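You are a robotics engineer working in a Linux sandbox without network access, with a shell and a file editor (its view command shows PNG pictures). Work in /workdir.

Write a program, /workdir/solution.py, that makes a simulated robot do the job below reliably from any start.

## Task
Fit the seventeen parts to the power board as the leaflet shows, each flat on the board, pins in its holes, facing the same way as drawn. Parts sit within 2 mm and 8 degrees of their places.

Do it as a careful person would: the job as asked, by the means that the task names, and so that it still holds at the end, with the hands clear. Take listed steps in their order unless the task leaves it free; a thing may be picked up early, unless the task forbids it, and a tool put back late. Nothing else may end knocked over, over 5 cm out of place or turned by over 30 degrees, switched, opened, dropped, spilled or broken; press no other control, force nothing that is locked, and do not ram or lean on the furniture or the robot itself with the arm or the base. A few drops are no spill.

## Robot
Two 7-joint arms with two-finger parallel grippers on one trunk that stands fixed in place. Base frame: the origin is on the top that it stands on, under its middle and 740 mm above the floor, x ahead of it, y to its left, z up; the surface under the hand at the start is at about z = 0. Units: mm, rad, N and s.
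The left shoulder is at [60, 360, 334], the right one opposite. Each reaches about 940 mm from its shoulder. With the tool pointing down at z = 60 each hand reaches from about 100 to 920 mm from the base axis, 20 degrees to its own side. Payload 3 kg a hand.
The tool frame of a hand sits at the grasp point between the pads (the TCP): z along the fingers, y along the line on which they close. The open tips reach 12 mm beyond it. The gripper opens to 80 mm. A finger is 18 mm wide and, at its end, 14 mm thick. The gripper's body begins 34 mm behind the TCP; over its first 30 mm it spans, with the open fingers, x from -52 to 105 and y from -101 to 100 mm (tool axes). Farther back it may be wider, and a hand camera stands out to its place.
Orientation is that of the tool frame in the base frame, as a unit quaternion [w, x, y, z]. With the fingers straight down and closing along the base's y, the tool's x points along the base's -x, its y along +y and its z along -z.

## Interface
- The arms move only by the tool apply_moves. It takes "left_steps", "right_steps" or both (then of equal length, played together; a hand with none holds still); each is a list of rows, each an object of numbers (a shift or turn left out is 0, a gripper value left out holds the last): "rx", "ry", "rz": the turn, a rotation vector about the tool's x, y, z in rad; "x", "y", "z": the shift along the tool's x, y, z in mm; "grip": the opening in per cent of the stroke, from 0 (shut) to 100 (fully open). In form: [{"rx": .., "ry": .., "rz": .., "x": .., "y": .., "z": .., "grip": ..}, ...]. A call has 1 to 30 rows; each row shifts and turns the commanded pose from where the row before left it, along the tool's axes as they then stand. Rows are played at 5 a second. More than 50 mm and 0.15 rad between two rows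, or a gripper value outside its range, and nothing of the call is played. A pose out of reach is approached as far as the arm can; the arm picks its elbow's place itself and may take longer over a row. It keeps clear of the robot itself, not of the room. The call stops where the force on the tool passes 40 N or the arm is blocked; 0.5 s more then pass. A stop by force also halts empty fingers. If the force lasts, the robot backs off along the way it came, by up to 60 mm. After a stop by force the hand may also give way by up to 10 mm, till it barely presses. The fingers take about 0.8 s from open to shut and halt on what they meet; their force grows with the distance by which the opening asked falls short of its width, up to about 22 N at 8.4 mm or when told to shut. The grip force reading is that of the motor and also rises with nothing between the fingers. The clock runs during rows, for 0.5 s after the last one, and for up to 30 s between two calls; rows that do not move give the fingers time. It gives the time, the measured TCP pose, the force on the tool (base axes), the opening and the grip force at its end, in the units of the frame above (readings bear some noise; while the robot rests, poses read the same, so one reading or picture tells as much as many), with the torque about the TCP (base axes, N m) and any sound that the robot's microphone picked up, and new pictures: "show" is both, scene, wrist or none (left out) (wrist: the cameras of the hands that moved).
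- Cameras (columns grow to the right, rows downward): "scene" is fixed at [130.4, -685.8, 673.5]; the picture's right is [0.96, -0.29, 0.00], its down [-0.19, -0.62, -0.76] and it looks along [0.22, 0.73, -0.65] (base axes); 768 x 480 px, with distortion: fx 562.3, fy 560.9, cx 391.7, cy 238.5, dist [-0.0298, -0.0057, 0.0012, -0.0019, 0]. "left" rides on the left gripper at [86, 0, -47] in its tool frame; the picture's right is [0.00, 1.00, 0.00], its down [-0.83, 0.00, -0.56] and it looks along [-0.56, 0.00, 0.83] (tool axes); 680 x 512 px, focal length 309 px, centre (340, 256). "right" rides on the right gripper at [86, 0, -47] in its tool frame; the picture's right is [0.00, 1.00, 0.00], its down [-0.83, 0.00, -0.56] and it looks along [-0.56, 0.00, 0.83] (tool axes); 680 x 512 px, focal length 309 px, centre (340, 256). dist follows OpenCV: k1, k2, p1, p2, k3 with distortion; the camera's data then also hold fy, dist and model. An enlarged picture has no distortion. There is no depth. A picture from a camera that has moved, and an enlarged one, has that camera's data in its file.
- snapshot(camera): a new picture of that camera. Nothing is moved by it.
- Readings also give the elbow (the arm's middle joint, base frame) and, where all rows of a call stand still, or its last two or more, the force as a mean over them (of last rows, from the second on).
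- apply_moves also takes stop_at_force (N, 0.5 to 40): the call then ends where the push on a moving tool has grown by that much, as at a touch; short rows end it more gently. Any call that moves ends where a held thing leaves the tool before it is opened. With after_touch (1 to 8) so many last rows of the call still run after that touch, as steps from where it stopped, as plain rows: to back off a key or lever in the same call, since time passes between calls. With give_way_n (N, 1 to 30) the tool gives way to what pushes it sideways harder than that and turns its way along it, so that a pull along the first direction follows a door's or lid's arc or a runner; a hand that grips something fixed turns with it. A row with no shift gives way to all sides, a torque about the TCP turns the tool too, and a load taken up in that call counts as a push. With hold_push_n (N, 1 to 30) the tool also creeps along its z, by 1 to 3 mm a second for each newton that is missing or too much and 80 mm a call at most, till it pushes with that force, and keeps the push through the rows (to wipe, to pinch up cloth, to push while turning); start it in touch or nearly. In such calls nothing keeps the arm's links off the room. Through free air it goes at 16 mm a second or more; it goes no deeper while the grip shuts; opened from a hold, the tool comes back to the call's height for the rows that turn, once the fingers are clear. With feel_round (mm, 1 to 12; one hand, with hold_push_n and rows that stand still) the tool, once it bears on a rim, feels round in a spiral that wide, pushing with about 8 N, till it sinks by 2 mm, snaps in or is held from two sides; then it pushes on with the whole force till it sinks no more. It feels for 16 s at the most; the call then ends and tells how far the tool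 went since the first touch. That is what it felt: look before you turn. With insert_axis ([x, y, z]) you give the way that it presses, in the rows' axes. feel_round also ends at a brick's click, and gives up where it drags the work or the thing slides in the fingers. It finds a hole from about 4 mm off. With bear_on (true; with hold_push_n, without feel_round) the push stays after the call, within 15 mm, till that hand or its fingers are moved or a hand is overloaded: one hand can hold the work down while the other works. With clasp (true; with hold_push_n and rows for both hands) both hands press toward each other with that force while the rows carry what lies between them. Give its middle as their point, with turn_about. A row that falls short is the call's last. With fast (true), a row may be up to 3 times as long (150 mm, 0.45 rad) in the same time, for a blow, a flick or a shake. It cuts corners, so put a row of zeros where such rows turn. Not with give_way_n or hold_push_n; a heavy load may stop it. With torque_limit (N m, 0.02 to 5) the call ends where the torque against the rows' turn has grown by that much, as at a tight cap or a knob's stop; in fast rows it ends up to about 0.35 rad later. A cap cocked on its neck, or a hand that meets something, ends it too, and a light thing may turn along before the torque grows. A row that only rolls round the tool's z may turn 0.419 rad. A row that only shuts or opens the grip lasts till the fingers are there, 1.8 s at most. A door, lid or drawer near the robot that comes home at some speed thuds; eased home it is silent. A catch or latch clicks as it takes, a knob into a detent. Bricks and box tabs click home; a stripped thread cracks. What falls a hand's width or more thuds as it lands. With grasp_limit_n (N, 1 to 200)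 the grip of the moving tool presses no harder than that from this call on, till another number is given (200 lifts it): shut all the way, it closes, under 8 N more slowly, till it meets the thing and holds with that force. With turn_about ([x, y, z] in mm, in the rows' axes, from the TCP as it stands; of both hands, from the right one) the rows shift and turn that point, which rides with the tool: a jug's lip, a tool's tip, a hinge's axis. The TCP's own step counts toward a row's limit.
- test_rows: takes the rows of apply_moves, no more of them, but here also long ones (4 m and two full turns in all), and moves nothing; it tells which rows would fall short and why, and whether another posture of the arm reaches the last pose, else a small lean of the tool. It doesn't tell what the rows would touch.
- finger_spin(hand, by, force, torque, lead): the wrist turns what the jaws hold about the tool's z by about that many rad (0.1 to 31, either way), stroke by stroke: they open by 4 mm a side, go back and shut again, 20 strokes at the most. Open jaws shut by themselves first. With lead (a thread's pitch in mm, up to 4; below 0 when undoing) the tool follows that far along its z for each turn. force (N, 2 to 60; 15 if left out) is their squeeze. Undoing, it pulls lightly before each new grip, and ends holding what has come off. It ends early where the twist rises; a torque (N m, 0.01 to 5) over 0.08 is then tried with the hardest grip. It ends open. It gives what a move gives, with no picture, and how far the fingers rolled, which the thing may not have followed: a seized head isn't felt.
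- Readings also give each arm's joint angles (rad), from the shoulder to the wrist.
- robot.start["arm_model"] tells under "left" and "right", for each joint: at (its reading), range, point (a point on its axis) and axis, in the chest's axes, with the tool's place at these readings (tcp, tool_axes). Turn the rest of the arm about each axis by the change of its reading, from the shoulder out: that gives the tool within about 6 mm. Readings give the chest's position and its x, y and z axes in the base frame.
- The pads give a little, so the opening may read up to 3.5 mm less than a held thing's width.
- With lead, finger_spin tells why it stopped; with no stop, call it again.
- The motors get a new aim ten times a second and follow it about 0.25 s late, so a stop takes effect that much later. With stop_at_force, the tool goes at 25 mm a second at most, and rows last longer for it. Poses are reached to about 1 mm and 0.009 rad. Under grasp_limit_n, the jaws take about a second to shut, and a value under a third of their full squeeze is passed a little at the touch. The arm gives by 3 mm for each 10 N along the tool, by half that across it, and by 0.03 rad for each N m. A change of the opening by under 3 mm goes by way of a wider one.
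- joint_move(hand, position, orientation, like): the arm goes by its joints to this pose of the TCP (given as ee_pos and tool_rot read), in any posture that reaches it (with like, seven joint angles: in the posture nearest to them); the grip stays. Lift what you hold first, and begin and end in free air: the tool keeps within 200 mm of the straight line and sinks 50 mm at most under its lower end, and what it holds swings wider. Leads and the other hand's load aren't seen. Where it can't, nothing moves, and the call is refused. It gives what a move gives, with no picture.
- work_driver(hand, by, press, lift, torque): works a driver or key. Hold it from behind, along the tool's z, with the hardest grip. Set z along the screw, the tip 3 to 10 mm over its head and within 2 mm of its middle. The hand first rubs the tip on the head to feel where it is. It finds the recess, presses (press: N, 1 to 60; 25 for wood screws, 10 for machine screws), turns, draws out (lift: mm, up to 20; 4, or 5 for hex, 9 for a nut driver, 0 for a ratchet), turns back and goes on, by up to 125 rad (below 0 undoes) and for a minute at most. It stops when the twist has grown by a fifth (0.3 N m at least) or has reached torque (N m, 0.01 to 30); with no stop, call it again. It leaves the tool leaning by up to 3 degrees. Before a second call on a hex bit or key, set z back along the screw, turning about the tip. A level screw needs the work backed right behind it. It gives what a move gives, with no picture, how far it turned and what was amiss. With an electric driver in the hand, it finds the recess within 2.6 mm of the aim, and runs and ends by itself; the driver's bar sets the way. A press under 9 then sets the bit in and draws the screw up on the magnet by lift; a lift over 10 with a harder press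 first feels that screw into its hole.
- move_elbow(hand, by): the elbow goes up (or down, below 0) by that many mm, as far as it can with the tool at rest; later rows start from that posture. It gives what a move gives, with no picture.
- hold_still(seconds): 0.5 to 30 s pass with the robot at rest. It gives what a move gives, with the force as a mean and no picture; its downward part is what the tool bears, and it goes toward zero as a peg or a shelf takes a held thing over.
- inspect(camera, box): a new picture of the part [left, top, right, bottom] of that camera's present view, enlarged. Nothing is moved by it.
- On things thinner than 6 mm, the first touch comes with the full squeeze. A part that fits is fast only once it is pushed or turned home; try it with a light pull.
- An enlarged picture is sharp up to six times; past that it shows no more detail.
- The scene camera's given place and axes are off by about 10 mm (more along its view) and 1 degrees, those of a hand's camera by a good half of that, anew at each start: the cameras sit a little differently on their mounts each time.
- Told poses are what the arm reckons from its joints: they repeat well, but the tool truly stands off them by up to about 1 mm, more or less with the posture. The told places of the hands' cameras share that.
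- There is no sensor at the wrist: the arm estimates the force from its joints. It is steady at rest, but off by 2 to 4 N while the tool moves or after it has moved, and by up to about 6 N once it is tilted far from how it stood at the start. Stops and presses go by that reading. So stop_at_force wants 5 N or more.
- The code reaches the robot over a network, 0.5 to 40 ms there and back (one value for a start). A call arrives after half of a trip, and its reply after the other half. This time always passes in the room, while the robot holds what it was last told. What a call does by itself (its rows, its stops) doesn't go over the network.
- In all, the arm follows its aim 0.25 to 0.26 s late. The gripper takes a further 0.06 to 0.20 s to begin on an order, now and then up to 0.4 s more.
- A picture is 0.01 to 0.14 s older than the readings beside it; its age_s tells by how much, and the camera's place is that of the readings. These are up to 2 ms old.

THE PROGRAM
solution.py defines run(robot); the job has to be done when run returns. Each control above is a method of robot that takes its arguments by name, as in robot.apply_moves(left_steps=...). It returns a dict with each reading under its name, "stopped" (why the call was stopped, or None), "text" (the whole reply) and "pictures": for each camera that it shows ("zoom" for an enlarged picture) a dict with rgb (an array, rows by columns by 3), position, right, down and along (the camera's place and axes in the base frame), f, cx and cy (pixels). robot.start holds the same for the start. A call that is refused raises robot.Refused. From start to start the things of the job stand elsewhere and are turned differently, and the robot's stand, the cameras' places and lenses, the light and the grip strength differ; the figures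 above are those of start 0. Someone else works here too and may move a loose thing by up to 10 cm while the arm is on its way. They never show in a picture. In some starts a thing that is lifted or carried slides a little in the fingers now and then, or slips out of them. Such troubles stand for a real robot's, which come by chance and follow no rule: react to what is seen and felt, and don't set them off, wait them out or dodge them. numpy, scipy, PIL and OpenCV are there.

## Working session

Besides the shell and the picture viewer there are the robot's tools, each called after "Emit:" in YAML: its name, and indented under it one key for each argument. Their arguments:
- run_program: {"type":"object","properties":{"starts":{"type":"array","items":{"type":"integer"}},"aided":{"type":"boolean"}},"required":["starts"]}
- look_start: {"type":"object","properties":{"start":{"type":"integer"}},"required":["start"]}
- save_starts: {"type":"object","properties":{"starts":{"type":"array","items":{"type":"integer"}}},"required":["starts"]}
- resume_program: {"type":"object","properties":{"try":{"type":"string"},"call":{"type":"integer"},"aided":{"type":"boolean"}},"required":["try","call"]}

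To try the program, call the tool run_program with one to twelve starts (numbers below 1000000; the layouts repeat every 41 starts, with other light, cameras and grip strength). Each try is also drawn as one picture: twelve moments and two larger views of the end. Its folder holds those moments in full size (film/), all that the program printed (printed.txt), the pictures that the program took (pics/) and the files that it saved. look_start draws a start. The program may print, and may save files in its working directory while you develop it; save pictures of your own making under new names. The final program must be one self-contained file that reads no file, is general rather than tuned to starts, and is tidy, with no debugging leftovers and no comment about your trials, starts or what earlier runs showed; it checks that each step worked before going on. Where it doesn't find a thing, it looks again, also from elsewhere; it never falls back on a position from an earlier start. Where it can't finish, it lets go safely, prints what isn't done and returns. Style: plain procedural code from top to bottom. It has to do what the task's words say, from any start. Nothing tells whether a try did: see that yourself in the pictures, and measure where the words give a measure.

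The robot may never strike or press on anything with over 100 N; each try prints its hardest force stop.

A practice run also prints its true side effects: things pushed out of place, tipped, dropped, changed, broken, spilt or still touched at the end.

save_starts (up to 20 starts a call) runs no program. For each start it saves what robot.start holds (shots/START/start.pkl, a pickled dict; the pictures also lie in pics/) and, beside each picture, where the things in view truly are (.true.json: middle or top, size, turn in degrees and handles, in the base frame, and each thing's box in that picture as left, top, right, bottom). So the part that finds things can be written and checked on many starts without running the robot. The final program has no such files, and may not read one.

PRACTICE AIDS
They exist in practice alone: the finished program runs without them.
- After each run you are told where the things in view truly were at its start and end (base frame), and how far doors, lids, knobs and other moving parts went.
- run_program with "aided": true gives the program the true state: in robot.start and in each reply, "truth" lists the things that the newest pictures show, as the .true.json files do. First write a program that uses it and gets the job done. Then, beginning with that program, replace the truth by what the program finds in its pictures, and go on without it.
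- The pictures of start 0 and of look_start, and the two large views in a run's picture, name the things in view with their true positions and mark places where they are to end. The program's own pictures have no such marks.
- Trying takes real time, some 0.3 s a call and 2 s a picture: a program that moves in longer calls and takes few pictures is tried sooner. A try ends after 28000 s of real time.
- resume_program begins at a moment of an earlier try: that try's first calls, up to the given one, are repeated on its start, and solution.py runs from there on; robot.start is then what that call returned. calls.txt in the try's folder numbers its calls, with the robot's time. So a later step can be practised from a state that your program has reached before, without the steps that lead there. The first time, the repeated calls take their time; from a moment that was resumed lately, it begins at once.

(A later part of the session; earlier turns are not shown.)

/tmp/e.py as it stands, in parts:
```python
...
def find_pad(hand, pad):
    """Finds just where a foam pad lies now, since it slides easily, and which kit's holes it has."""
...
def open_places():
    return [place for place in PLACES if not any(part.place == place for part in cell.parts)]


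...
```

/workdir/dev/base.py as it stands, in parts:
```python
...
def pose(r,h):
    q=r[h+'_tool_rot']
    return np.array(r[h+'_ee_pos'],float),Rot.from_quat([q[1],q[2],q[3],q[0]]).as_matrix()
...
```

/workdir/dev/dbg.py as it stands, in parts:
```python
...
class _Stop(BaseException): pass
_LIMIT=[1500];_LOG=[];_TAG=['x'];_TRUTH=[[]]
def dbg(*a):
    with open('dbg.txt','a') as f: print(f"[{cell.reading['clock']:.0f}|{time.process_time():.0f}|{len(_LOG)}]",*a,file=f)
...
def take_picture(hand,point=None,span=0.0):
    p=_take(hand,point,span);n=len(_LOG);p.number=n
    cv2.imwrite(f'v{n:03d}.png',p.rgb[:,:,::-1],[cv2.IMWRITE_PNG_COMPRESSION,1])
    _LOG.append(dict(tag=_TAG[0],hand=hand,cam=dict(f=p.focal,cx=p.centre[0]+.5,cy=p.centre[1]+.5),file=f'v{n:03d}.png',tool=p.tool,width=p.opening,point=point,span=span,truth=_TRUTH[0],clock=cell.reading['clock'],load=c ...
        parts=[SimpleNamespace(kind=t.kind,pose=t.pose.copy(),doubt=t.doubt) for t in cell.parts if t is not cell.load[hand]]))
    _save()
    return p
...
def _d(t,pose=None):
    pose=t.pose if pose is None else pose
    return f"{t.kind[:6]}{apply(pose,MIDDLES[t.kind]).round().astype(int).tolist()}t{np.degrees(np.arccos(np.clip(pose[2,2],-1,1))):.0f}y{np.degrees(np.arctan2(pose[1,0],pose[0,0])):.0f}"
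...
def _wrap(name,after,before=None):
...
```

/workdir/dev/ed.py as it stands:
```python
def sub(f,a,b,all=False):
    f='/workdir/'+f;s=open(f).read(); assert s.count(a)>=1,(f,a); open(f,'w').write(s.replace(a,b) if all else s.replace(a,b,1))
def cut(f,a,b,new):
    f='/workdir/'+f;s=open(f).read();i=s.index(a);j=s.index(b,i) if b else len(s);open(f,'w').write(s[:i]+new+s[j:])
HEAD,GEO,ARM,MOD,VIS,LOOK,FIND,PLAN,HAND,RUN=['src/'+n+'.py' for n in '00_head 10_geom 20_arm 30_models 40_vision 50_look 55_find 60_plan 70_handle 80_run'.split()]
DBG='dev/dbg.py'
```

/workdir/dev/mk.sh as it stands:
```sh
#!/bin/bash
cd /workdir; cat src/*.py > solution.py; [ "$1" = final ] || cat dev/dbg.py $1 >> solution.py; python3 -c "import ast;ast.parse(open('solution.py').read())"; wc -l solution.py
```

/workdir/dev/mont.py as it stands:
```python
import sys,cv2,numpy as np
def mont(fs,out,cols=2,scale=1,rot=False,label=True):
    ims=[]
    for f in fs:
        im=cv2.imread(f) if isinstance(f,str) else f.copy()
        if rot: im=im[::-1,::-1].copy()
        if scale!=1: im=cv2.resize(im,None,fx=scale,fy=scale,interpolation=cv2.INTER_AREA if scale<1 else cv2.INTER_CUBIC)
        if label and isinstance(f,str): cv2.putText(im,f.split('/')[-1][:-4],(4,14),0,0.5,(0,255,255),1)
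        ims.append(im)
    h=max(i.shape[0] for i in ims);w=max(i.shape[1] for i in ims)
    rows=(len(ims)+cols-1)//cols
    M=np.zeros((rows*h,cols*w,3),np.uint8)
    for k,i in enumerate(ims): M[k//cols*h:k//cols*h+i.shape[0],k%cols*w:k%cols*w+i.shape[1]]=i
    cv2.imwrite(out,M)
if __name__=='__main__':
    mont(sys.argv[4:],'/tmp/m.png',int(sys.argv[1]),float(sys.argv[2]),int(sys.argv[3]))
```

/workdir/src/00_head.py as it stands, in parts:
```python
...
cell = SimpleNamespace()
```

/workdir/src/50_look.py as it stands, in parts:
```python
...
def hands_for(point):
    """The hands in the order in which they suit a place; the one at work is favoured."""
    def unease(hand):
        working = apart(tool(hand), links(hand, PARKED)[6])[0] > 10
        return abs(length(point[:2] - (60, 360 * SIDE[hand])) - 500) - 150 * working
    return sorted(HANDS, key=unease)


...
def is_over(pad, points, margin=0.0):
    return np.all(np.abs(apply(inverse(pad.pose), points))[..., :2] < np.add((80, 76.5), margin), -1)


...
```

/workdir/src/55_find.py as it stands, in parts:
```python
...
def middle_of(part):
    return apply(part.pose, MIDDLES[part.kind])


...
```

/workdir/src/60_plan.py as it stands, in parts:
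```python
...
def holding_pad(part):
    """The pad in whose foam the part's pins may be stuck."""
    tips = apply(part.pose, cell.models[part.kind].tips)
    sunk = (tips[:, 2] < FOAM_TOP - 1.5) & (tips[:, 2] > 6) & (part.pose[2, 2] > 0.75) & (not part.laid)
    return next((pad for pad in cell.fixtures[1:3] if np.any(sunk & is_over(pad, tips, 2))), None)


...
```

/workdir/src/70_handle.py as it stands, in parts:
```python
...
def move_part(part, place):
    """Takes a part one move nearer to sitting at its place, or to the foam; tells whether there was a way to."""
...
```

```bash
cd /workdir; cat src/70_handle* src/80_run* dev/dbg.py
```

```text
# ---------------------------------------------------------------- handling the parts

def touch_down(hand, goal, step=5.0):
    """Moves the tool slowly to the goal, stopping at a touch; tells how far short of it the tool ends."""
    slide(hand, goal, step, stop_at_force=7)
    return apart(tool(hand), goal)[0]


def hover(hand, goal, part, before):
    """Takes the tool through free air to a pose near the part's work."""
    joints, effort = postures(hand, goal[None], obstacles(part), before)
    return bool(np.isfinite(effort[0])) and go(hand, joints[0])


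def widest_opening(pose, span, boxes):
    """How far the fingers may open round a part there while they keep about as far off other things as off it."""
    def gaps(margin):
        return box_gaps(np.array([pose, raised(pose, 12)]), finger_boxes(span + 2 * margin), boxes).min(0)

    roomy = [margin for margin in (3, 4, 5.5, 7) if np.all(gaps(margin) > np.minimum(gaps(2.2) - 0.3, 0.6 * margin))]
    return span + 2 * max(roomy, default=2.2)


def glance(hand, part, pose):
    """A fine view of a part near the fingers, taken from where the hand is."""
    point = apply(pose, MIDDLES[part.kind])
    return prepare(take_picture(hand, point, 85), all_but(part), point, 40, 0.3, True)


def pry(hand, pad):
    """Levers the gripped part out of the foam over the tip of one finger, which holds the pad down meanwhile."""
    side, edge, _ = fulcrum(pad, tool(hand), width_of(hand))
    pressed = frame((0, 0, np.clip(FOAM_TOP - 2 - edge[2, 3], -6, 0))) @ edge
    goals = pressed @ spin(0, side * np.radians(np.arange(8, 27, 2))) @ inverse(edge) @ tool(hand)
    clear = box_gaps(goals, hand_boxes(width_of(hand))[6:], obstacles(cell.load[hand])).min(1) > 1
    slide(hand, goals[max(clear.sum() - 1, 0)], 0.7)


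def pick_up(hand, part, plan):
    """Grips the part as planned and lifts it; tells whether the hand holds it."""
    way, pick, pad = plan.way, plan.way.held @ plan.grasp, holding_pad(part)
    opening = widest_opening(pick, way.span, obstacles(part))
    set_grip(hand, opening)
    if not hover(hand, raised(pick, HOVER), part, way.joints):
        return False
    view = glance(hand, part, part.pose)
    seen = polish(part.kind, part.pose, [view], (0.3, 0.3, 0.1, 0.003, 0.003, 0.01), (4, 3, 2, 1.5, 1))
    shift = apply(seen, MIDDLES[part.kind]) - middle_of(part)
    if quality_of(part.kind, seen, [view]) < 0.2 - 0.05 * tries_at(part) or length(shift) > 3.5:
        return False
    pick = frame(shift) @ pick
    slide(hand, raised(pick, 22), 8)
    if touch_down(hand, pick) < min(3 + 2 * tries_at(part), 7):
        if cell.reading["stopped"]:
            slide(hand, raised(tool(hand), 1.2))
        part.in_hand, planned = inverse(tool(hand)) @ pick @ inverse(plan.grasp), inverse(plan.grasp)
        set_grip(hand, 0)
        # A finger that is meant to bear on the pins' tips may pass between them.
        excess = width_of(hand) + 0.8 - way.width
        part.in_hand[1, 3] = planned[1, 3] + planned[1, 2] * excess / 2
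        if -3 - PIN_LENGTH * abs(planned[1, 2]) < excess < 3:
            cell.load[hand], part.views = part, []
            if pad:
                pry(hand, pad)
            slide(hand, frame((0, 0, 12)) @ cell.aim[hand], 6)
            slide(hand, frame((0, 0, 40)) @ pick, 14)
            return still_holds(hand)
        set_grip(hand, max(opening, width_of(hand) + 5))
    slide(hand, raised(pick, 45), 12)
    look_again(middle_of(part))
    return False


def still_holds(hand):
    """Tells whether the part is still between the fingers; if it is not, looks for it."""
    part = cell.load[hand]
    if part is None or width_of(hand) > 4 and not cell.reading["stopped"]:
        return part is not None
    set_grip(hand, 0)
    if width_of(hand) > 4:
        return True
    cell.load[hand], part.pose = None, frame((*tool(hand)[:2, 3], 0))
    look_again(middle_of(part))
    return False


def held_pose(kind, before, view):
    """A part's pose in the fingers as the view shows it, and whether it has slid or turned there."""
    shifts = grid(np.arange(-8, 8.1, 0.5), [0], np.arange(-8, 8.1, 0.5), [0], [0], [0])
    kept = polish(kind, before, [view], (0.25, 0.3, 0.25, 0.002, 0.008, 0.002), (4, 3, 2, 1.5, 1))
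    slid = nudged(kind, before, shifts)
    slid = slid[(np.divide(*agreement(kind, slid, [view], 2)) - 0.025 * length(shifts)).argmax()]
    turns = grid(range(-8, 9, 2), [0], range(-8, 17, 2), [0], np.radians(range(-30, 31, 6)), [0])
    turned = search(kind, nudged(kind, before, turns), [view], np.array([1.5, 0.5, 1.5, 0, 0.1, 0]), False)[0]
    poses = np.array([kept] + [polish(kind, pose, [view], (shift, 0.3, shift, turn / 4, turn, turn / 4))
                               for pose, shift, turn in ((slid, 0.4, 0.008), (turned, 2.0, 0.1))])
    # In the hand's shadow the paints may be far off, so the edges alone have to speak for a change as well.
    outlined = SimpleNamespace(**vars(view) | {"evidence": 0 * view.evidence})
    qualities, edges = (np.divide(*agreement(kind, poses, [own], 3)) for own in (view, outlined))
    doubts = (0, 0.03, 0.15) + np.minimum(0.03 * mismatch(kind, poses, kept)[0], 0.15)
    index = np.argmax((qualities - qualities[0] - doubts) * (qualities > 0.22) * (edges > edges[0] + 0.03))
    return poses[index], index > 0


def measure_hold(hand):
    """Finds from a picture how the part sits in the fingers."""
    part = cell.load[hand]
    kind, view = part.kind, glance(hand, part, tool(hand) @ part.in_hand)
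    view.tool = np.eye(4)
    part.in_hand, moved = held_pose(kind, part.in_hand, view)
    part.views = [view] + part.views * (not moved)
    if kind in ROUND_KINDS:
        rolls = np.radians(np.arange(-90, 90, 3) if kind == "buzzer" else np.arange(-12, 13, 2))
        part.in_hand = best_of(kind, part.in_hand @ spin(2, rolls), part.views)


def let_go(hand):
    """Opens the fingers as far as there is room, and lifts them off the part."""
    part, pose = cell.load[hand], tool(hand)
    set_grip(hand, widest_opening(pose, width_of(hand) + 1, obstacles(part)))
    cell.load[hand], part.pose, part.laid = None, pose @ part.in_hand, True
    slide(hand, raised(pose, HOVER), 9)


def set_down(hand, plan):
    """Lays the held part on the foam as planned; tells whether it did."""
    part = cell.load[hand]
    cell.tried.append(plan.release)
    if not hover(hand, raised(plan.release, HOVER), part, plan.joints):
        return False
    slide(hand, raised(plan.release, 22), 8)
    touch_down(hand, plan.release)
    let_go(hand)
    part.pose = lowered(part.kind, levelled(part.kind, part.pose)[None])[0]
    return True


def feel_for_holes(hand):
    """Rubs the held part's pins round on what they stand on till they sink in."""
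    cell.reading = cell.robot.apply_moves(**{hand + "_steps": [{"z": 0.0}] * 4}, hold_push_n=8, feel_round=3,
                                          insert_axis=(-tool(hand)[2, :3]).tolist())
    cell.aim[hand] = tool(hand)


def pins_are_in(hand, seat, depth, play):
    """Whether the tips of the held part's pins are at least that deep, and within the play of the seat's holes."""
    part = cell.load[hand]
    tips = cell.models[part.kind].tips
    found = apply(inverse(seat) @ tool(hand) @ part.in_hand, tips)
    return width_of(hand) > 4 and found[:, 2].max() < -depth and length((found - tips).mean(0)[:2]) < play


def insert(hand, plan):
    """Lines the held part up over its holes and lowers its pins into them; gives the seat if they went in."""
    def goal_for(seat):
        return seat @ leaned(part.kind, inverse(part.in_hand), plan.lean)

    part, plate, seat = cell.load[hand], plan.target.plate, plan.target.seat
    play = 3.5 if plate.kind == "board" else 18
    cell.tried.append(plan.release)
    if not hover(hand, raised(plan.release, HOVER), part, plan.joints):
        return None
    seat = fit_holes(take_picture(hand), plate, (1, 1, 1, 1e-4, 1e-4, 1e-4))[0] @ inverse(plate.pose) @ seat
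    for twist in np.radians((0, 0, 10, -10, 20, -20) if part.kind == "buzzer" else (0, 0)):
        if not still_holds(hand):
            break
        measure_hold(hand)
        goal = goal_for(seat @ spin(2, twist))
        if box_gaps(goal[None], hand_boxes(width_of(hand) + 3), obstacles(part)).min() < -0.5:
            break
        depth = -apply(inverse(seat) @ goal @ part.in_hand, cell.models[part.kind].tips)[:, 2].max() / 2
        if touch_down(hand, frame((0, 0, 7)) @ goal) < 4:
            lag = np.clip((goal - tool(hand))[:2, 3], -1, 1)
            touch_down(hand, frame((*lag, -1.2)) @ goal, 1)
            if not pins_are_in(hand, seat, depth, play):
                feel_for_holes(hand)
            if pins_are_in(hand, seat, depth, play):
                # The tool also gets this low where the part has given way in the fingers.
                measure_hold(hand)
                if pins_are_in(hand, seat, depth / 2, play):
                    dragged = (tool(hand) @ part.in_hand - seat)[:2, 3] * (plate.kind == "pad")
                    return frame((*dragged, 0)) @ seat
        slide(hand, frame((0, 0, 24)) @ tool(hand), 6)
    return None


def press_home(hand, plan, seat):
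    """Presses a part whose pins are in its holes flat on the board; one that leans is first let sink upright."""
    part = cell.load[hand]
    if plan.lean:
        set_grip(hand, width_of(hand) + 4.5)
        slide(hand, frame((*(seat @ inverse(part.in_hand) - tool(hand))[:2, 3], 0)) @ tool(hand))
        part.in_hand = inverse(tool(hand)) @ seat
        set_grip(hand, 0)
    slide(hand, frame((0, 0, -3.5)) @ tool(hand), 1, stop_at_force=16)
    slide(hand, tool(hand))


def is_seated(kind, seat, views):
    """Whether the views show a part of that kind flat in its seat and facing the right way."""
    pose = polish(kind, seat, views, (0.5, 0.5, 0.1 * len(views), 0.02, 0.02, 0.02))
    distance, angle = mismatch(kind, pose, seat)
    quality, turned = (quality_of(kind, pose @ spin(2, turn), views) for turn in (0, np.pi))
    return distance < 2 and angle < 6 * DEGREE and quality > 0.15 and quality > turned - 0.04


def stand_in_holes(hand, plan, place):
    """Stands the held part in the planned holes of the board or the foam; tells whether it was let go there."""
    part, seat, on_board = cell.load[hand], insert(hand, plan), plan.target.plate.kind == "board"
    if seat is None:
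        find_pads_near(hand, plan.target.seat[:3, 3])
        return False
    if on_board:
        press_home(hand, plan, seat)
    let_go(hand)
    part.checked = is_seated(part.kind, seat, [glance(hand, part, seat)]) and apart(seat, plan.target.seat)[0] < 5
    part.pose = seat if part.checked else plan.target.seat
    if on_board and part.checked:
        part.place = place
    elif on_board:
        examine(hand, part)
    return True


def deliver(hand, place):
    """Takes the held part to its place or to the foam; where neither works, lowers it onto what is below it."""
    for attempt in range(6):
        measure_hold(hand)
        plan = plan_end(hand, place if attempt < 2 else None)
        if plan is None:
            break
        if (stand_in_holes(hand, plan, place) if plan.target else set_down(hand, plan)) or not still_holds(hand):
            return
    touch_down(hand, frame((0, 0, -tool(hand)[2, 3])) @ tool(hand))
    let_go(hand)


def move_part(part, place):
    """Takes a part one move nearer to sitting at its place, or to the foam; tells whether there was a way to."""
    plans = {}
    for hand in hands_for(middle_of(part)):
        plans[hand] = plan_move(hand, part, place)
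        if plans[hand] and plans[hand].cost < MOVE_COST * (moves_left(part.pose[2, 2]) - 0.3):
            break
    hand = min(plans, key=lambda hand: plans[hand].cost if plans[hand] else np.inf)
    if not part.checked:
        if not examine(hand, part) or part.place:
            return True
        plans[hand] = plan_move(hand, part, place)
    plan, part.checked = plans[hand], False
    if plan and pick_up(hand, part, plan):
        deliver(hand, place)
    elif plan:
        cell.tried.append(plan.way.held @ plan.grasp)
    return plan is not None


# ---------------------------------------------------------------- the job

def fill(place):
    """Works on the parts of the place's kind until one of them sits there; tells whether that happened."""
    surveys, cell.tried = 0, []
    for _ in range(12):
        if place not in open_places():
            break
        loose = [part for part in cell.parts if not part.place]
        own = sorted((part for part in loose if part.kind == place[0]),
                     key=lambda part: moves_left(part.pose[2, 2]) + 0.3 * tries_at(part) - part.pose[2, 3] / 50)
        if not own:
            surveys += 1
            if surveys > 2:
                break
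            survey()
        elif not any(move_part(part, place) for part in own):
            near = sorted(loose, key=lambda part: length(middle_of(part) - middle_of(own[0])))[1:4]
            any(move_part(part, None) for part in near if length(middle_of(part) - middle_of(own[0])) < 60)
    return place not in open_places()


def clear_arm_feet():
    """Takes the parts beside the arms' feet to the foam, since a filled board may bar the way to them."""
    for part in list(cell.parts):
        if any(part is known for known in cell.parts) and length(np.abs(middle_of(part)[:2]) - (60, 360)) < 145:
            move_part(part, None)


def check_board():
    """Looks at each half of the board from three sides, and closely at any part that doesn't seem to sit right."""
    for side in (1, -1):
        point, pictures = apply(cell.fixtures[0].pose, (58 * side, 0, 12)), []
        hand = hands_for(point)[0]
        for _ in range(3):
            picture = look(hand, point, 170, 230, fresh_view(point, pictures, 58 * DEGREE, 45 * DEGREE))
            pictures += [picture] * (picture is not None)
        for part in [part for part in cell.parts if part.place and part.place[1] * side > 0]:
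            views = [prepare(picture, all_but(part), middle_of(part), 40, lenient=True) for picture in pictures]
            if not views or not is_seated(part.kind, seat_of(hand, part.place), views):
                part.checked = False
                examine(hand, part)


def run(robot):
    vars(cell).update(robot=robot, reading=robot.start, wall=610, fixtures=[], parts=[], refuted=[], tried=[], tints={}, boards={},
                      barred={hand: [] for hand in HANDS}, load=dict.fromkeys(HANDS), mounts=dict.fromkeys(HANDS, CAMERA_MOUNT),
                      models={kind: build_model(kind) for kind in SOLIDS}, random=np.random.default_rng(0))
    cell.aim = {hand: tool(hand) for hand in HANDS}
    if set_up():
        survey()
        clear_arm_feet()
        for _ in range(3):
            for place in open_places():
                fill(place)
            check_board()
            if not open_places():
                break
    for hand in HANDS:
        park(hand)
    left = [f"{kind} at ({x}, {y})" for kind, x, y in open_places()]
    print("Not fitted: " + ", ".join(left) if left else "All seventeen parts are fitted.")

# ---- development layer
import pickle, time, os
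np.set_printoptions(suppress=True, precision=1, linewidth=170)
cv2.setNumThreads(1)
class _Stop(BaseException): pass
_LIMIT=[1500];_LOG=[];_TAG=['x'];_TRUTH=[[]]
def dbg(*a):
    with open('dbg.txt','a') as f: print(f"[{cell.reading['clock']:.0f}|{time.process_time():.0f}|{len(_LOG)}]",*a,file=f)
_take=take_picture
def take_picture(hand,point=None,span=0.0):
    p=_take(hand,point,span);n=len(_LOG);p.number=n
    cv2.imwrite(f'v{n:03d}.png',p.rgb[:,:,::-1],[cv2.IMWRITE_PNG_COMPRESSION,1])
    _LOG.append(dict(tag=_TAG[0],hand=hand,cam=dict(f=p.focal,cx=p.centre[0]+.5,cy=p.centre[1]+.5),file=f'v{n:03d}.png',tool=p.tool,width=p.opening,point=point,span=span,truth=_TRUTH[0],clock=cell.reading['clock'],load=cell.load[hand] and (cell.load[hand].kind,cell.load[hand].in_hand.copy()),fixtures=[t.pose.copy() for t in cell.fixtures],
        parts=[SimpleNamespace(kind=t.kind,pose=t.pose.copy(),doubt=t.doubt) for t in cell.parts if t is not cell.load[hand]]))
    _save()
    return p
def _save():
    pickle.dump(_LOG,open('log.pkl','wb'))
    pickle.dump({k:getattr(cell,k) for k in('mounts','tints','boards','fixtures','wall','unknown')},open('cell.pkl','wb'))
class _Spy:
    def __init__(s,r): s.r=r;s.Refused=r.Refused;s.start=r.start;s.n=0
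    def __getattr__(s,name):
        def f(**k):
            s.n+=1
            if cell.reading['clock']>_LIMIT[0]: raise _Stop()
            try: r=getattr(s.r,name)(**k)
            except s.Refused as e:
                dbg('REFUSED',s.n,name,str(e)[:60],k.get('hand'),'hand' in k and np.round(joints_of(k['hand']),2).tolist(),np.round(k.get('like',0),2).tolist(),np.round(k.get('position',0)).tolist());raise
            if r.get('truth'): _TRUTH[0]=r['truth']
            if r.get('stopped') and 'stop_at_force' not in k: dbg('STOPPED',s.n,name,str(r['stopped'])[:200])
            return r
        return f
_settle=settle
def settle(hand,goal):
    ok=_settle(hand,goal)
    if not ok and not cell.reading['stopped']: dbg('SHORT',cell.robot.n,hand,np.round(apart(tool(hand),goal),2).tolist(),goal[:3,3],np.round(joints_of(hand),2).tolist(),[l[:200] for l in cell.reading['text'].split('\n') if not l.startswith(('left','right','chest','clock','stops so'))])
    return ok
def pdesc(p):
    if p is None: return 'None'
    k=p.way.held@p.grasp;t=np.degrees(np.arctan2(p.grasp[2,0],-p.grasp[2,2]))
    return f"{p.target.plate.kind.upper() if p.target else 'lay%d'%moves_left(p.rest.up[2])} c{p.cost:.1f} w{p.way.width:.0f}/{p.way.span:.0f} t{np.degrees(np.arcsin(k[2,0])):.0f},{np.degrees(np.arcsin(k[2,1])):.0f}"+(f">{t+np.degrees(p.lean):.0f} l{np.degrees(p.lean):.0f}" if p.target else f">{np.degrees(p.rest.tilt):.0f}")
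#--
def _d(t,pose=None):
    pose=t.pose if pose is None else pose
    return f"{t.kind[:6]}{apply(pose,MIDDLES[t.kind]).round().astype(int).tolist()}t{np.degrees(np.arccos(np.clip(pose[2,2],-1,1))):.0f}y{np.degrees(np.arctan2(pose[1,0],pose[0,0])):.0f}"
def _delta(kind,a,b): return np.r_[apply(a,MIDDLES[kind])-apply(b,MIDDLES[kind]),np.degrees(turn_of(a@inverse(b)))].round(1).tolist()
def _wrap(name,after,before=None):
    f=globals()[name]
    def g(*a,**k):
        old=_TAG[0];_TAG[0]=name;pre=before(*a) if before else None
        r=f(*a,**k);_TAG[0]=old
        m=after(r,pre,*a)
        if m is not None: dbg(name,m)
        return r
    globals()[name]=g
_FIT=[None];_Q=[]
_wrap('fit_part',lambda r,p,*a:_FIT.__setitem__(0,r))
_wrap('quality_of',lambda r,p,*a:_Q.append(round(float(r),2)))
_wrap('survey',lambda r,p:f"{len(cell.parts)} missing {[k for k in PINS if missing(k)]} weak {[(_d(t),round(float(t.quality),2)) for t in cell.parts if t.quality<.3]}")
_wrap('look_again',lambda r,p,pt:f"{pt.round()} {len(cell.parts)} new {[_d(t) for t in cell.parts if not any(t is o for o in p)]}",lambda pt:list(cell.parts))
_wrap('examine',lambda r,p,h,t:f"{r} {h[0]} {_d(t)} q{_FIT[0].quality:.2f} l{_FIT[0].lead:.0f} moved {np.round(mismatch(t.kind,t.pose,p)*np.array([1,57.3])).tolist()} {_err(t.kind,t.pose)}",lambda h,t:t.pose.copy())
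_wrap('pick_up',lambda r,p,h,t,pl:f"{r} #{p} {pdesc(pl)} q{_Q} w{width_of(h)}",lambda *a:(_Q.clear(),cell.robot.n)[1])
_NAME={'heat sink':'heat sink','transformer':'transformer','striped relay':'relay','terminal block':'terminal block','can capacitor':'can capacitor','ring choke':'choke','film capacitor':'film capacitor','round buzzer':'buzzer','wide white socket':'white socket','small red socket':'red socket'}
def _err(kind,pose):
    c=apply(pose,[0,0,(SIZES[kind][2]-4.5)/2]);T=[t for t in _TRUTH[0] if _NAME.get(t['name'])==kind and 'centre' in t]
    if not T: return ''
    t=min(T,key=lambda t:length(c-t['centre']));per=360 if kind in POLAR_KINDS else 180
    return f"ERR{(c-t['centre']).round(1).tolist()}t{np.degrees(np.arccos(np.clip(pose[2,2],-1,1)))-t.get('tilt',0):.0f}y{(np.degrees(np.arctan2(pose[1,0],pose[0,0]))-t.get('yaw',0)+per/2)%per-per/2:.0f}"
_wrap('measure_hold',lambda r,p,h:f"{_Q} {_delta(cell.load[h].kind,cell.load[h].in_hand,p)} {_err(cell.load[h].kind,tool(h)@cell.load[h].in_hand)}",lambda h:(_Q.clear(),cell.load[h].in_hand.copy())[1])
_wrap('fit_holes',lambda r,p,pic,pl,sl:f"{r[1]} {(r[0]-pl.pose)[:3,3]}" if sl[0]==1 else None)
_wrap('plan_end',lambda r,p,h,pl:pdesc(r))
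_wrap('touch_down',lambda r,p,h,g,*a:f"{(tool(h)-g)[:3,3]} F{cell.reading[h+'_contact_force']} {'stop' if 'the force' in str(cell.reading['stopped']) else cell.reading['stopped'] or ''}" if cell.reading['stopped'] or a==(1,) else None)
_wrap('feel_for_holes',lambda r,p,h:f"{(tool(h)-p)[:3,3]} F{cell.reading[h+'_contact_force']} {str(cell.reading['stopped'] or '')[30:70]}",lambda h:tool(h))
_wrap('press_home',lambda r,p,h,pl,s:f"{(tool(h)-p)[:3,3]} F{cell.reading[h+'_contact_force']} w{width_of(h)}",lambda h,*a:tool(h))
_wrap('set_down',lambda r,p,h,pl:f"{r} {_d(p)}",lambda h,pl:cell.load[h])
_wrap('pry',lambda r,p,h,pad:f"{(tool(h)-p)[:3,3]} a{np.degrees(apart(tool(h),p)[1]):.0f} F{cell.reading[h+'_contact_force']} w{width_of(h)}",lambda h,pad:tool(h))
_wrap('find_pad',lambda r,p,h,pad:f"{h[0]} {pad.pose[1,3]:.0f} {_delta('pad',pad.pose,p)}" if apart(pad.pose,p)[0]>4 else 'LOST' if apart(pad.pose,p)[0]==0 else None,lambda h,pad:pad.pose.copy())
_wrap('check_board',lambda r,p:f'{open_places()}')
_wrap('insert',lambda r,p,h,pl:'FAILED' if r is None else None)
_wrap('low_way',lambda r,p,h,e:'NONE' if r is None else None)
def _state(part,place):
    d={k:v for k,v in vars(cell).items() if k not in('robot','models','ground','reading')}
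    for t in cell.parts: t.views=[]
    pickle.dump((d,cell.reading|{'pictures':{}}),open(f'state{cell.robot.n}.pkl','wb'));dbg('-- move',cell.robot.n,_d(part))
_wrap('move_part',lambda r,p,t,pl:None if r else 'NO PLAN',_state)
_wrap('is_seated',lambda r,p,k,s,v:f"{r} {_Q} {_err(k,s)}",lambda *a:_Q.clear())
_wrap('fill',lambda r,p,pl:f"==== {r} {pl}")
_wrap('find_way',lambda r,p,h,e:None if r is not None else f"NONE {h} {np.round(joints_of(h),2).tolist()} {np.round(e,2).tolist()} {tool(h)[:3,3]} {links(h,e)[6,:3,3]}")
_run=run
def run(robot):
    try: _run(_Spy(robot))
    except _Stop: print('limit')
    print(round(cell.reading['clock']),round(time.process_time()),len(_LOG))
```

```bash
cd /workdir; python3 - <<'E'
exec(open('/workdir/dev/ed.py').read())
sub(DBG,"_wrap('look_again',lambda r,p,pt:","_wrap('look_again',lambda r,p,pt,*a:")
sub(DBG,"for o in p)]}\",lambda pt:list(cell.parts))","for o in p)]}\",lambda *a:list(cell.parts))")
E
cat > /tmp/x.py <<'E'
_LIMIT[0]=420
def clear_arm_feet():
    for part in list(cell.parts):
        if part.pose[2,2]>0.75 and any(is_over(pad,middle_of(part),10) for pad in cell.fixtures[1:3]):
            dbg('CAND',_d(part),holding_pad(part) is not None)
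    for part in list(cell.parts):
        if holding_pad(part):
            place=[p for p in open_places() if p[0]==part.kind][0]
            for _ in range(2):
                if part.place or not any(part is q for q in cell.parts): break
                move_part(part,place)
    for pad in cell.fixtures[1:3]: find_pad(hands_for(pad.pose[:3,3])[0],pad)
    raise _Stop()
_pu=pick_up
def pick_up(hand,part,plan):
    r=_pu(hand,part,plan)
    _TAG[0]='lifted';take_picture(hand)
    dbg('after lift F',cell.reading[hand+'_contact_force'],cell.reading[hand+'_moment'])
    return r
_pry=pry
def pry(hand,pad):
    _TAG[0]='pry0';take_picture(hand)
    _pry(hand,pad)
    _TAG[0]='pry1';take_picture(hand)
E
dev/mk.sh /tmp/x.py; cat dev/lib.py | head -80
```

```text
2116 solution.py
import glob,sys,os,pickle,time,json
os.environ.setdefault('OMP_NUM_THREADS','1');os.environ.setdefault('OPENBLAS_NUM_THREADS','1')
for _f in sorted(glob.glob('/workdir/src/*.py')): exec(compile(open(_f).read(),_f,'exec'))
cv2.setNumThreads(1)
sys.path.insert(0,'/workdir/dev')
from mont import mont
np.set_printoptions(suppress=True,precision=2,linewidth=170)
def init():
    cell.wall=610;cell.barred={h:[] for h in HANDS};cell.refuted=[];cell.tried=[];cell.fixtures=[];cell.parts=[];cell.unknown=[];cell.load={h:None for h in HANDS}
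    cell.mounts={h:CAMERA_MOUNT for h in HANDS};cell.tints={h:np.ones(3)*100 for h in HANDS}
    if not hasattr(cell,'models'): cell.models={k:build_model(k) for k in SOLIDS}
    cell.random=np.random.default_rng(0);map_ground()
def loadpics(run):
    out=[]
    for e in pickle.load(open(f'/workdir/runs/{run}/log.pkl','rb')):
        if e['hand'] not in HANDS: continue
        if 'r' in e: cell.reading=e['r'];e['tool']=tool(e['hand']);e['width']=width_of(e['hand'])
        c=e['cam']
        out.append(SimpleNamespace(hand=e['hand'],tool=e['tool'],opening=e['width'],focal=c['f'],centre=np.array([c['cx'],c['cy']])-.5,rgb=cv2.imread(f'/workdir/runs/{run}/'+e['file'])[:,:,::-1].copy(),tag=e['tag'],file=e['file'],e=e))
    return out
def overlay(pic,things,point=None,reach=32,size=340,color=(255,0,255),bright=1.0):
    im=np.clip(pic.rgb[:,:,::-1]*bright,0,255).astype(np.uint8).copy();z=1;lo=np.zeros(2)
    if point is not None:
        s=pic.focal/apply(inverse(camera_of(pic)),point)[2];z=size/(2*reach*s);lo=pixels(pic,point)-reach*s
        im=cv2.warpAffine(im,np.array([[z,0,-lo[0]*z],[0,z,-lo[1]*z]]),(size,size),flags=cv2.INTER_CUBIC)
    for t in things:
        e=outline(cell.models[t.kind],apply(inverse(t.pose),camera_of(pic)[:3,3]))
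        uv=np.round((pixels(pic,apply(t.pose,e[:,:3]))-lo)*z).astype(int)
        ok=(uv>=0).all(1)&(uv[:,0]<im.shape[1])&(uv[:,1]<im.shape[0]);im[uv[ok,1],uv[ok,0]]=color
    return im[::-1,::-1].copy()
def desc(t):
    c=apply(t.pose,[0,0,(SIZES[t.kind][2]-4.5)/2*(t.kind in PINS)])
    return f"{t.kind[:8]:8s} {np.round(c,1)} yaw {np.degrees(np.arctan2(t.pose[1,0],t.pose[0,0])):.1f} tilt {np.degrees(np.arccos(np.clip(t.pose[2,2],-1,1))):.1f}"+(f" s {t.score:.0f} q {t.quality:.2f} lead {t.lead:.0f}" if hasattr(t,'lead') else '')
def label(im,s):
    cv2.putText(im,s,(3,12),0,0.4,(0,255,255),1);return im
NAME={'heat sink':'heat sink','transformer':'transformer','striped relay':'relay','terminal block':'terminal block','can capacitor':'can capacitor','ring choke':'choke','film capacitor':'film capacitor','round buzzer':'buzzer','wide white socket':'white socket','small red socket':'red socket'}
RUNS={s:f'{"009" if s in(4,9,11) else "010"}_start{s}' for s in range(12)}
def loadrun(run):
    init()
    for k,v in pickle.load(open(f'/workdir/runs/{run}/cell.pkl','rb')).items(): setattr(cell,k,v)
    if not hasattr(cell.fixtures[0],'holes'):
        cell.fixtures[0].holes=holes_for(PLACES)
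        for p in cell.fixtures[1:3]: p.pose=p.pose@frame((0,0,18),(0,0,-np.pi/2));p.holes=np.zeros((0,3))
        cell.boards={h:SimpleNamespace(kind='board',pose=b,holes=holes_for(PLACES)) for h,b in cell.boards.items()}
    cell.unknown=cell.unknown[:1];map_ground();return loadpics(run)
def errs(f,t):
    c=apply(f.pose,[0,0,(SIZES[f.kind][2]-4.5)/2]);d=c-t['centre']
    tilt=np.degrees(np.arccos(np.clip(f.pose[2,2],-1,1)))-t.get('tilt',0)
    per=360 if f.kind in POLAR_KINDS else 180
    y=(np.degrees(np.arctan2(f.pose[1,0],f.pose[0,0]))-t['yaw']+per/2)%per-per/2
    return d,tilt,(0 if f.kind=='buzzer' or abs(f.pose[2,0])>.9 else y)
def fake():
    cell.reading={'clock':0}
    for h in HANDS:
        T=links(h,PARKED)[6];x,y,z,w=Rotation.from_matrix(T[:3,:3]).as_quat()
        cell.reading.update({h+'_joint angles':PARKED,h+'_ee_pos':T[:3,3],h+'_tool_rot':[w,x,y,z],h+'_grip_width':80})
def loadstate(run,n):
    init();d,r=pickle.load(open(f'/workdir/runs/{run}/state{n}.pkl','rb'));vars(cell).update(d);cell.reading=r;map_ground()
_s=open('/workdir/dev/dbg.py').read();exec(_s[_s.index('def pdesc'):].split('\n#--')[0])
def near(p): return min(cell.parts,key=lambda t:length(middle_of(t)[:2]-p[:2]))
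def at(run,n):
    "picture n of a run with the known things of that moment"
    if getattr(at,'run',None)!=run:
        init()
        for k,v in pickle.load(open(f'/workdir/runs/{run}/cell.pkl','rb')).items(): setattr(cell,k,v)
        at.run=run;at.L=pickle.load(open(f'/workdir/runs/{run}/log.pkl','rb'));map_ground()
    e=at.L[n];c=e['cam'];cell.parts=list(e['parts'])
    if any(np.abs(f.pose-p).max()>.01 for f,p in zip(cell.fixtures,e['fixtures'])):
        for f,p in zip(cell.fixtures,e['fixtures']): f.pose=p
        map_ground()
    return SimpleNamespace(hand=e['hand'],tool=e['tool'],opening=e['width'],focal=c['f'],centre=np.array([c['cx'],c['cy']])-.5,rgb=cv2.imread(f'/workdir/runs/{run}/'+e['file'])[:,:,::-1].copy(),tag=e['tag'],e=e)
```

Emit:
run_program:
  starts: [11,2,0]
  aided: true

```text
start 11: the program ran to its end; ended at 175 s after 117 calls; force stops 0; side effects: none; picture: runs/016_start11/film.png
truly, at the start (base frame, mm): heat sink middle [208.0, -232.0, 7.0], turned 42.0 degrees; heat sink middle [427.0, -130.0, 7.0], turned 28.0 degrees; transformer middle [197.0, -335.0, 18.0], turned 22.0 degrees; striped relay middle [209.0, -68.0, 11.0], turned -46.0 degrees; striped relay middle [322.0, -34.0, 24.0], turned 27.0 degrees; striped relay middle [465.0, -116.0, 11.0], turned -27.0 degrees; terminal block middle [411.0, -369.0, 7.0], turned 106.0 degrees; terminal block middle [341.0, -222.0, 7.0], turned -174.0 degrees; terminal block middle [232.0, -6.0, 7.0], turned 12.0 degrees; can capacitor middle [207.0, -522.0, 11.0], turned 61.0 degrees; can capacitor middle [167.0, -424.0, 11.0], turned -15.0 degrees; ring choke middle [176.0, -682.0, 15.0], turned -15.0 degrees; film capacitor middle [173.0, -630.0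, 6.0], turned -66.0 degrees; film capacitor middle [463.0, -633.0, 6.0], turned 140.0 degrees; round buzzer middle [353.0, -756.0, 8.0], turned 117.0 degrees; wide white socket middle [393.0, -755.0, 9.0], turned 81.0 degrees
truly, at the end (base frame, mm): heat sink middle [208.0, -232.0, 7.0], turned 42.0 degrees; transformer middle [197.0, -335.0, 18.0], turned 22.0 degrees; striped relay middle [312.0, -288.0, 30.0], turned -90.0 degrees; terminal block middle [411.0, -369.0, 7.0], turned 106.0 degrees; terminal block middle [341.0, -222.0, 7.0], turned -174.0 degrees; can capacitor middle [207.0, -522.0, 11.0], turned 61.0 degrees; can capacitor middle [167.0, -424.0, 11.0], turned -15.0 degrees; ring choke middle [176.0, -682.0, 15.0], turned -15.0 degrees; film capacitor middle [463.0, -633.0, 6.0], turned 140.0 degrees; round buzzer middle [353.0, -756.0, 8.0], turned 117.0 degrees; wide white socket middle [393.0, -755.0, 9.0], turned 81.0 degrees; small red socket middle [230.0, -665.0, 5.0], turned -30.0 degrees; pink kitting pad middle [320.0, -625.0, 9.0], turned -92.0 degrees; leaflet middle [587.0, -374.0, 133.0], turned -92.0 degrees; pink kitting pad middle [315.0, -119.0, 9.0], turned -90.0 degrees
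limit
175 42 47

start 2: the program ran to its end; ended at 152 s after 112 calls; force stops 0; side effects: none; picture: runs/016_start2/film.png
truly, at the start (base frame, mm): heat sink middle [196.0, 239.0, 7.0], turned -46.0 degrees; heat sink middle [434.0, 357.0, 7.0], turned 16.0 degrees; transformer middle [371.0, 522.0, 18.0], turned 64.0 degrees; striped relay middle [312.0, 277.0, 8.0], turned 85.0 degrees; striped relay middle [415.0, 485.0, 11.0], turned 6.0 degrees; striped relay middle [405.0, 298.0, 11.0], turned -4.0 degrees; terminal block middle [220.0, 139.0, 7.0], turned -41.0 degrees; terminal block middle [198.0, 439.0, 7.0], turned -72.0 degrees; terminal block middle [240.0, 290.0, 9.0], turned -175.0 degrees; can capacitor middle [290.0, -239.0, 11.0], turned -6.0 degrees; can capacitor middle [212.0, -190.0, 11.0], turned -166.0 degrees; ring choke middle [208.0, 51.0, 15.0], turned 122.0 degrees; film capacitor middle [248.0, -35.0, 13.0], turned -25.0 degrees; film capacitor middle [413.0, 107.0, 6.0], turned 67.0 degrees; round buzzer middle [436.0, -128.0, 8.0], turned -3.0 degrees; wide white socket middle [366.0, -243.0, 5.0], turned -16.0 degrees
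truly, at the end (base frame, mm): heat sink middle [196.0, 239.0, 7.0], turned -46.0 degrees; heat sink middle [434.0, 357.0, 7.0], turned 16.0 degrees; transformer middle [371.0, 522.0, 18.0], turned 64.0 degrees; striped relay middle [312.0, 277.0, 8.0], turned 85.0 degrees; striped relay middle [415.0, 485.0, 11.0], turned 6.0 degrees; striped relay middle [405.0, 298.0, 11.0], turned -4.0 degrees; terminal block middle [220.0, 139.0, 7.0], turned -41.0 degrees; can capacitor middle [290.0, -239.0, 11.0], turned -6.0 degrees; can capacitor middle [212.0, -190.0, 11.0], turned -166.0 degrees; film capacitor middle [172.0, -22.0, 6.0], turned 45.0 degrees; film capacitor middle [413.0, 107.0, 6.0], turned 67.0 degrees; round buzzer middle [436.0, -128.0, 8.0], turned -3.0 degrees; wide white socket middle [366.0, -243.0, 5.0], turned -16.0 degrees; small red socket middle [367.0, -91.0, 22.0], turned -84.0 degrees; pink kitting pad middle [326.0, -122.0, 9.0], turned -84.0 degrees; leaflet middle [586.0, 144.0, 133.0], turned -86.0 degrees
limit
152 44 46

start 0: the program ran to its end; ended at 162 s after 117 calls; force stops 0; side effects: none; picture: runs/016_start0/film.png
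truly, at the start (base frame, mm): heat sink middle [253.0, 431.0, 16.0], turned 28.0 degrees; heat sink middle [474.0, 347.0, 7.0], turned 95.0 degrees; transformer middle [321.0, 476.0, 18.0], turned -9.0 degrees; striped relay middle [221.0, 307.0, 10.0], turned -38.0 degrees; striped relay middle [201.0, 382.0, 11.0], turned -106.0 degrees; striped relay middle [173.0, 234.0, 11.0], turned -25.0 degrees; terminal block middle [359.0, 227.0, 7.0], turned 32.0 degrees; terminal block middle [201.0, 418.0, 7.0], turned 86.0 degrees; terminal block middle [233.0, 236.0, 7.0], turned -13.0 degrees; can capacitor middle [171.0, -71.0, 11.0], turned -46.0 degrees; can capacitor middle [353.0, -247.0, 32.0], turned -155.0 degrees; ring choke middle [368.0, -327.0, 15.0], turned 51.0 degrees; film capacitor middle [217.0, -90.0, 6.0], turned 90.0 degrees; film capacitor middle [221.0, 75.0, 6.0], turned 116.0 degrees; round buzzer middle [419.0, -212.0, 8.0], turned -76.0 degrees; wide white socket middle [225.0, 147.0, 10.0], turned 64.0 degrees
truly, at the end (base frame, mm): heat sink middle [253.0, 431.0, 16.0], turned 28.0 degrees; heat sink middle [474.0, 347.0, 7.0], turned 95.0 degrees; transformer middle [321.0, 476.0, 18.0], turned -9.0 degrees; striped relay middle [221.0, 307.0, 10.0], turned -38.0 degrees; striped relay middle [201.0, 382.0, 11.0], turned -106.0 degrees; striped relay middle [173.0, 234.0, 11.0], turned -25.0 degrees; terminal block middle [359.0, 227.0, 7.0], turned 32.0 degrees; terminal block middle [201.0, 418.0, 7.0], turned 86.0 degrees; terminal block middle [233.0, 236.0, 7.0], turned -13.0 degrees; can capacitor middle [171.0, -71.0, 11.0], turned -46.0 degrees; can capacitor middle [324.0, -27.0, 38.0], turned -89.0 degrees; ring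 choke middle [368.0, -327.0, 15.0], turned 51.0 degrees; film capacitor middle [217.0, -90.0, 6.0], turned 90.0 degrees; film capacitor middle [221.0, 75.0, 6.0], turned 116.0 degrees; round buzzer middle [419.0, -212.0, 8.0], turned -76.0 degrees; wide white socket middle [225.0, 147.0, 10.0], turned 64.0 degrees
limit
162 41 47
```

```bash
cd /workdir; for s in 11 2 0; do echo == $s; cut -c1-200 runs/016_start$s/dbg.txt; done; cat dev/see.py
```

```text
== 11
[99|35|33] survey 17 missing [] weak []
[99|35|33] CAND relay[322, -34, 27]t1y26 True
[99|35|33] -- move 76 relay[322, -34, 27]t1y26
[139|39|36] examine True l relay[322, -34, 27]t2y28 q0.60 l75 moved [1.0, 2.0] ERR[0.1, 0.3, 0.7]t2y1
[150|41|38] pry [ 3.5 -8.   9. ] a26 F[2.7, 1.6, 2.7] w28.1
[153|41|39] pick_up True #84 BOARD c6.6 w29/29 t-1,1>-0 l0 q[0.57] w28.1
[153|41|40] after lift F [1.1, 1.4, -2.0] [-0.16, 0.1, -0.03]
[153|41|41] measure_hold [] [-0.4, -0.0, 0.4, 0.0, -0.6, 0.0] ERR[0.3, -0.2, 0.4]t2y-1
[153|41|41] plan_end BOARD c2.0 w29/29 t-1,1>1 l-0
[158|41|42] fit_holes 12 [-0.  -0.  -0.1]
[158|41|43] measure_hold [] [-0.3, -0.0, 0.1, 0.0, 0.5, -0.0] ERR[-0.6, -1.0, -0.6]t-1y0
[163|41|43] touch_down [-0.3 -0.7  1.1] F[1.4, -4.3, 2.4] 
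[163|41|44] measure_hold [] [0.3, -0.0, 0.0, 0.0, 0.3, 0.0] ERR[-0.7, -0.5, -0.8]t-1y-0
[165|41|44] press_home [-0.1 -0.2 -0.1] F[1.9, 0.0, 0.4] w28.1
[167|41|45] is_seated True [0.56, 0.4] ERR[-0.2, 0.1, 0.3]t0y-0
== 2
[90|41|33] survey 17 missing [] weak [('relay[312, 279, 8]t91y-123', 0.3)]
[90|41|33] CAND red so[371, -109, 24]t10y-89 True
[90|41|33] -- move 79 red so[371, -109, 24]t10y-89
[130|42|38] examine True l red so[371, -109, 24]t178y-94 q0.50 l8 moved [1.0, 169.0] 
[140|43|39] pick_up True #89 lay2 c16.4 w14/14 t-32,-1>48 q[0.49] w14.4
[140|43|40] after lift F [0.8, 0.6, -1.5] [0.05, 0.06, -0.13]
[140|43|41] measure_hold [] [0.1, -0.0, 0.1, -0.0, -0.0, 0.0] 
[140|43|41] plan_end lay2 c14.5 w15/15 t-32,-1>48
[140|43|41] STOPPED 101 joint_move stopped (left hand): the held thing left the tool; the commanded pose is now the measured one
[142|43|41] set_down False red so[371, -109, 24]t178y-94
[144|43|42] find_pad l -123 [-0.3, 10.6, 0.0, 0.0, 0.0, 10.2]
[147|44|44] look_again [ 373. -113.    6.] 17 new ['red so[367, -91, 25]t179y-82']
== 0
[92|35|33] survey 17 missing [] weak []
[92|35|33] CAND can ca[353, -246, 34]t2y-154 True
[92|35|33] -- move 79 can ca[353, -246, 34]t2y-154
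[131|38|36] examine True r can ca[353, -246, 35]t1y-155 q0.69 l61 moved [1.0, 2.0] ERR[0.3, 0.6, 0.8]t0y-0
[141|40|38] pry [2.1 7.1 5.6] a20 F[-2.5, -3.7, 15.9] w21.2
[143|40|39] pick_up True #87 BOARD c6.5 w22/22 t22,1>22 l-0 q[0.75] w21.2
[143|40|40] after lift F [-0.2, 1.2, 0.6] [-0.09, -0.03, -0.06]
[143|40|41] measure_hold [] [-0.1, 0.4, 1.0, -1.5, 5.8, 1.2] ERR[0.4, 0.9, 1.2]t-0y0
[143|40|41] plan_end BOARD c1.9 w22/22 t16,0>17 l-0
[148|40|42] fit_holes 14 [-0.4 -0.1  0.3]
[148|40|43] measure_hold [] [0.1, 0.0, 0.1, 0.3, 0.2, 0.0] ERR[-0.1, 0.7, 0.9]t-1y-1
[152|40|43] touch_down [-0.2 -0.6  1.7] F[-0.7, 0.6, 0.4] stop
[152|41|44] measure_hold [] [0.7, -0.0, -0.1, 0.1, 1.0, -0.0] ERR[-0.7, -1.2, 1.0]t-0y-1
[155|41|44] press_home [0.  0.1 0. ] F[-0.9, 0.5, 0.6] w21.2
[157|41|45] is_seated True [0.64, 0.46] ERR[-0.4, -0.2, 0.1]t0y-1
# see.py run t0 t1 [tagregex] : montage of the pictures between two clocks
exec(open('/workdir/dev/lib.py').read())
import re
run=sys.argv[1];a,b=float(sys.argv[2]),float(sys.argv[3]);pat=sys.argv[4] if len(sys.argv)>4 else '.'
L=[e for e in pickle.load(open(f'/workdir/runs/{run}/log.pkl','rb')) if a<=e['clock']<=b and re.search(pat,e['tag'])][:int(sys.argv[5]) if len(sys.argv)>5 else 6]
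ims=[]
for e in L:
    im=cv2.imread(f'/workdir/runs/{run}/'+e['file'])[::-1,::-1];im=np.clip(im*(120/max(np.median(im),30)),0,255).astype(np.uint8)
    ims.append(label(cv2.resize(im,(425,320),interpolation=cv2.INTER_AREA),f"{e['file']} {e['tag']} {e['clock']:.0f}"))
while len(ims)%3: ims.append(ims[0]*0)
cv2.imwrite(sys.argv[6] if len(sys.argv)>6 else '/tmp/m.png',np.vstack([np.hstack(ims[i:i+3]) for i in range(0,len(ims),3)]))
```

```bash
cd /workdir; python3 dev/see.py 016_start2 100 145 . 9
```

```text
(no output)
```

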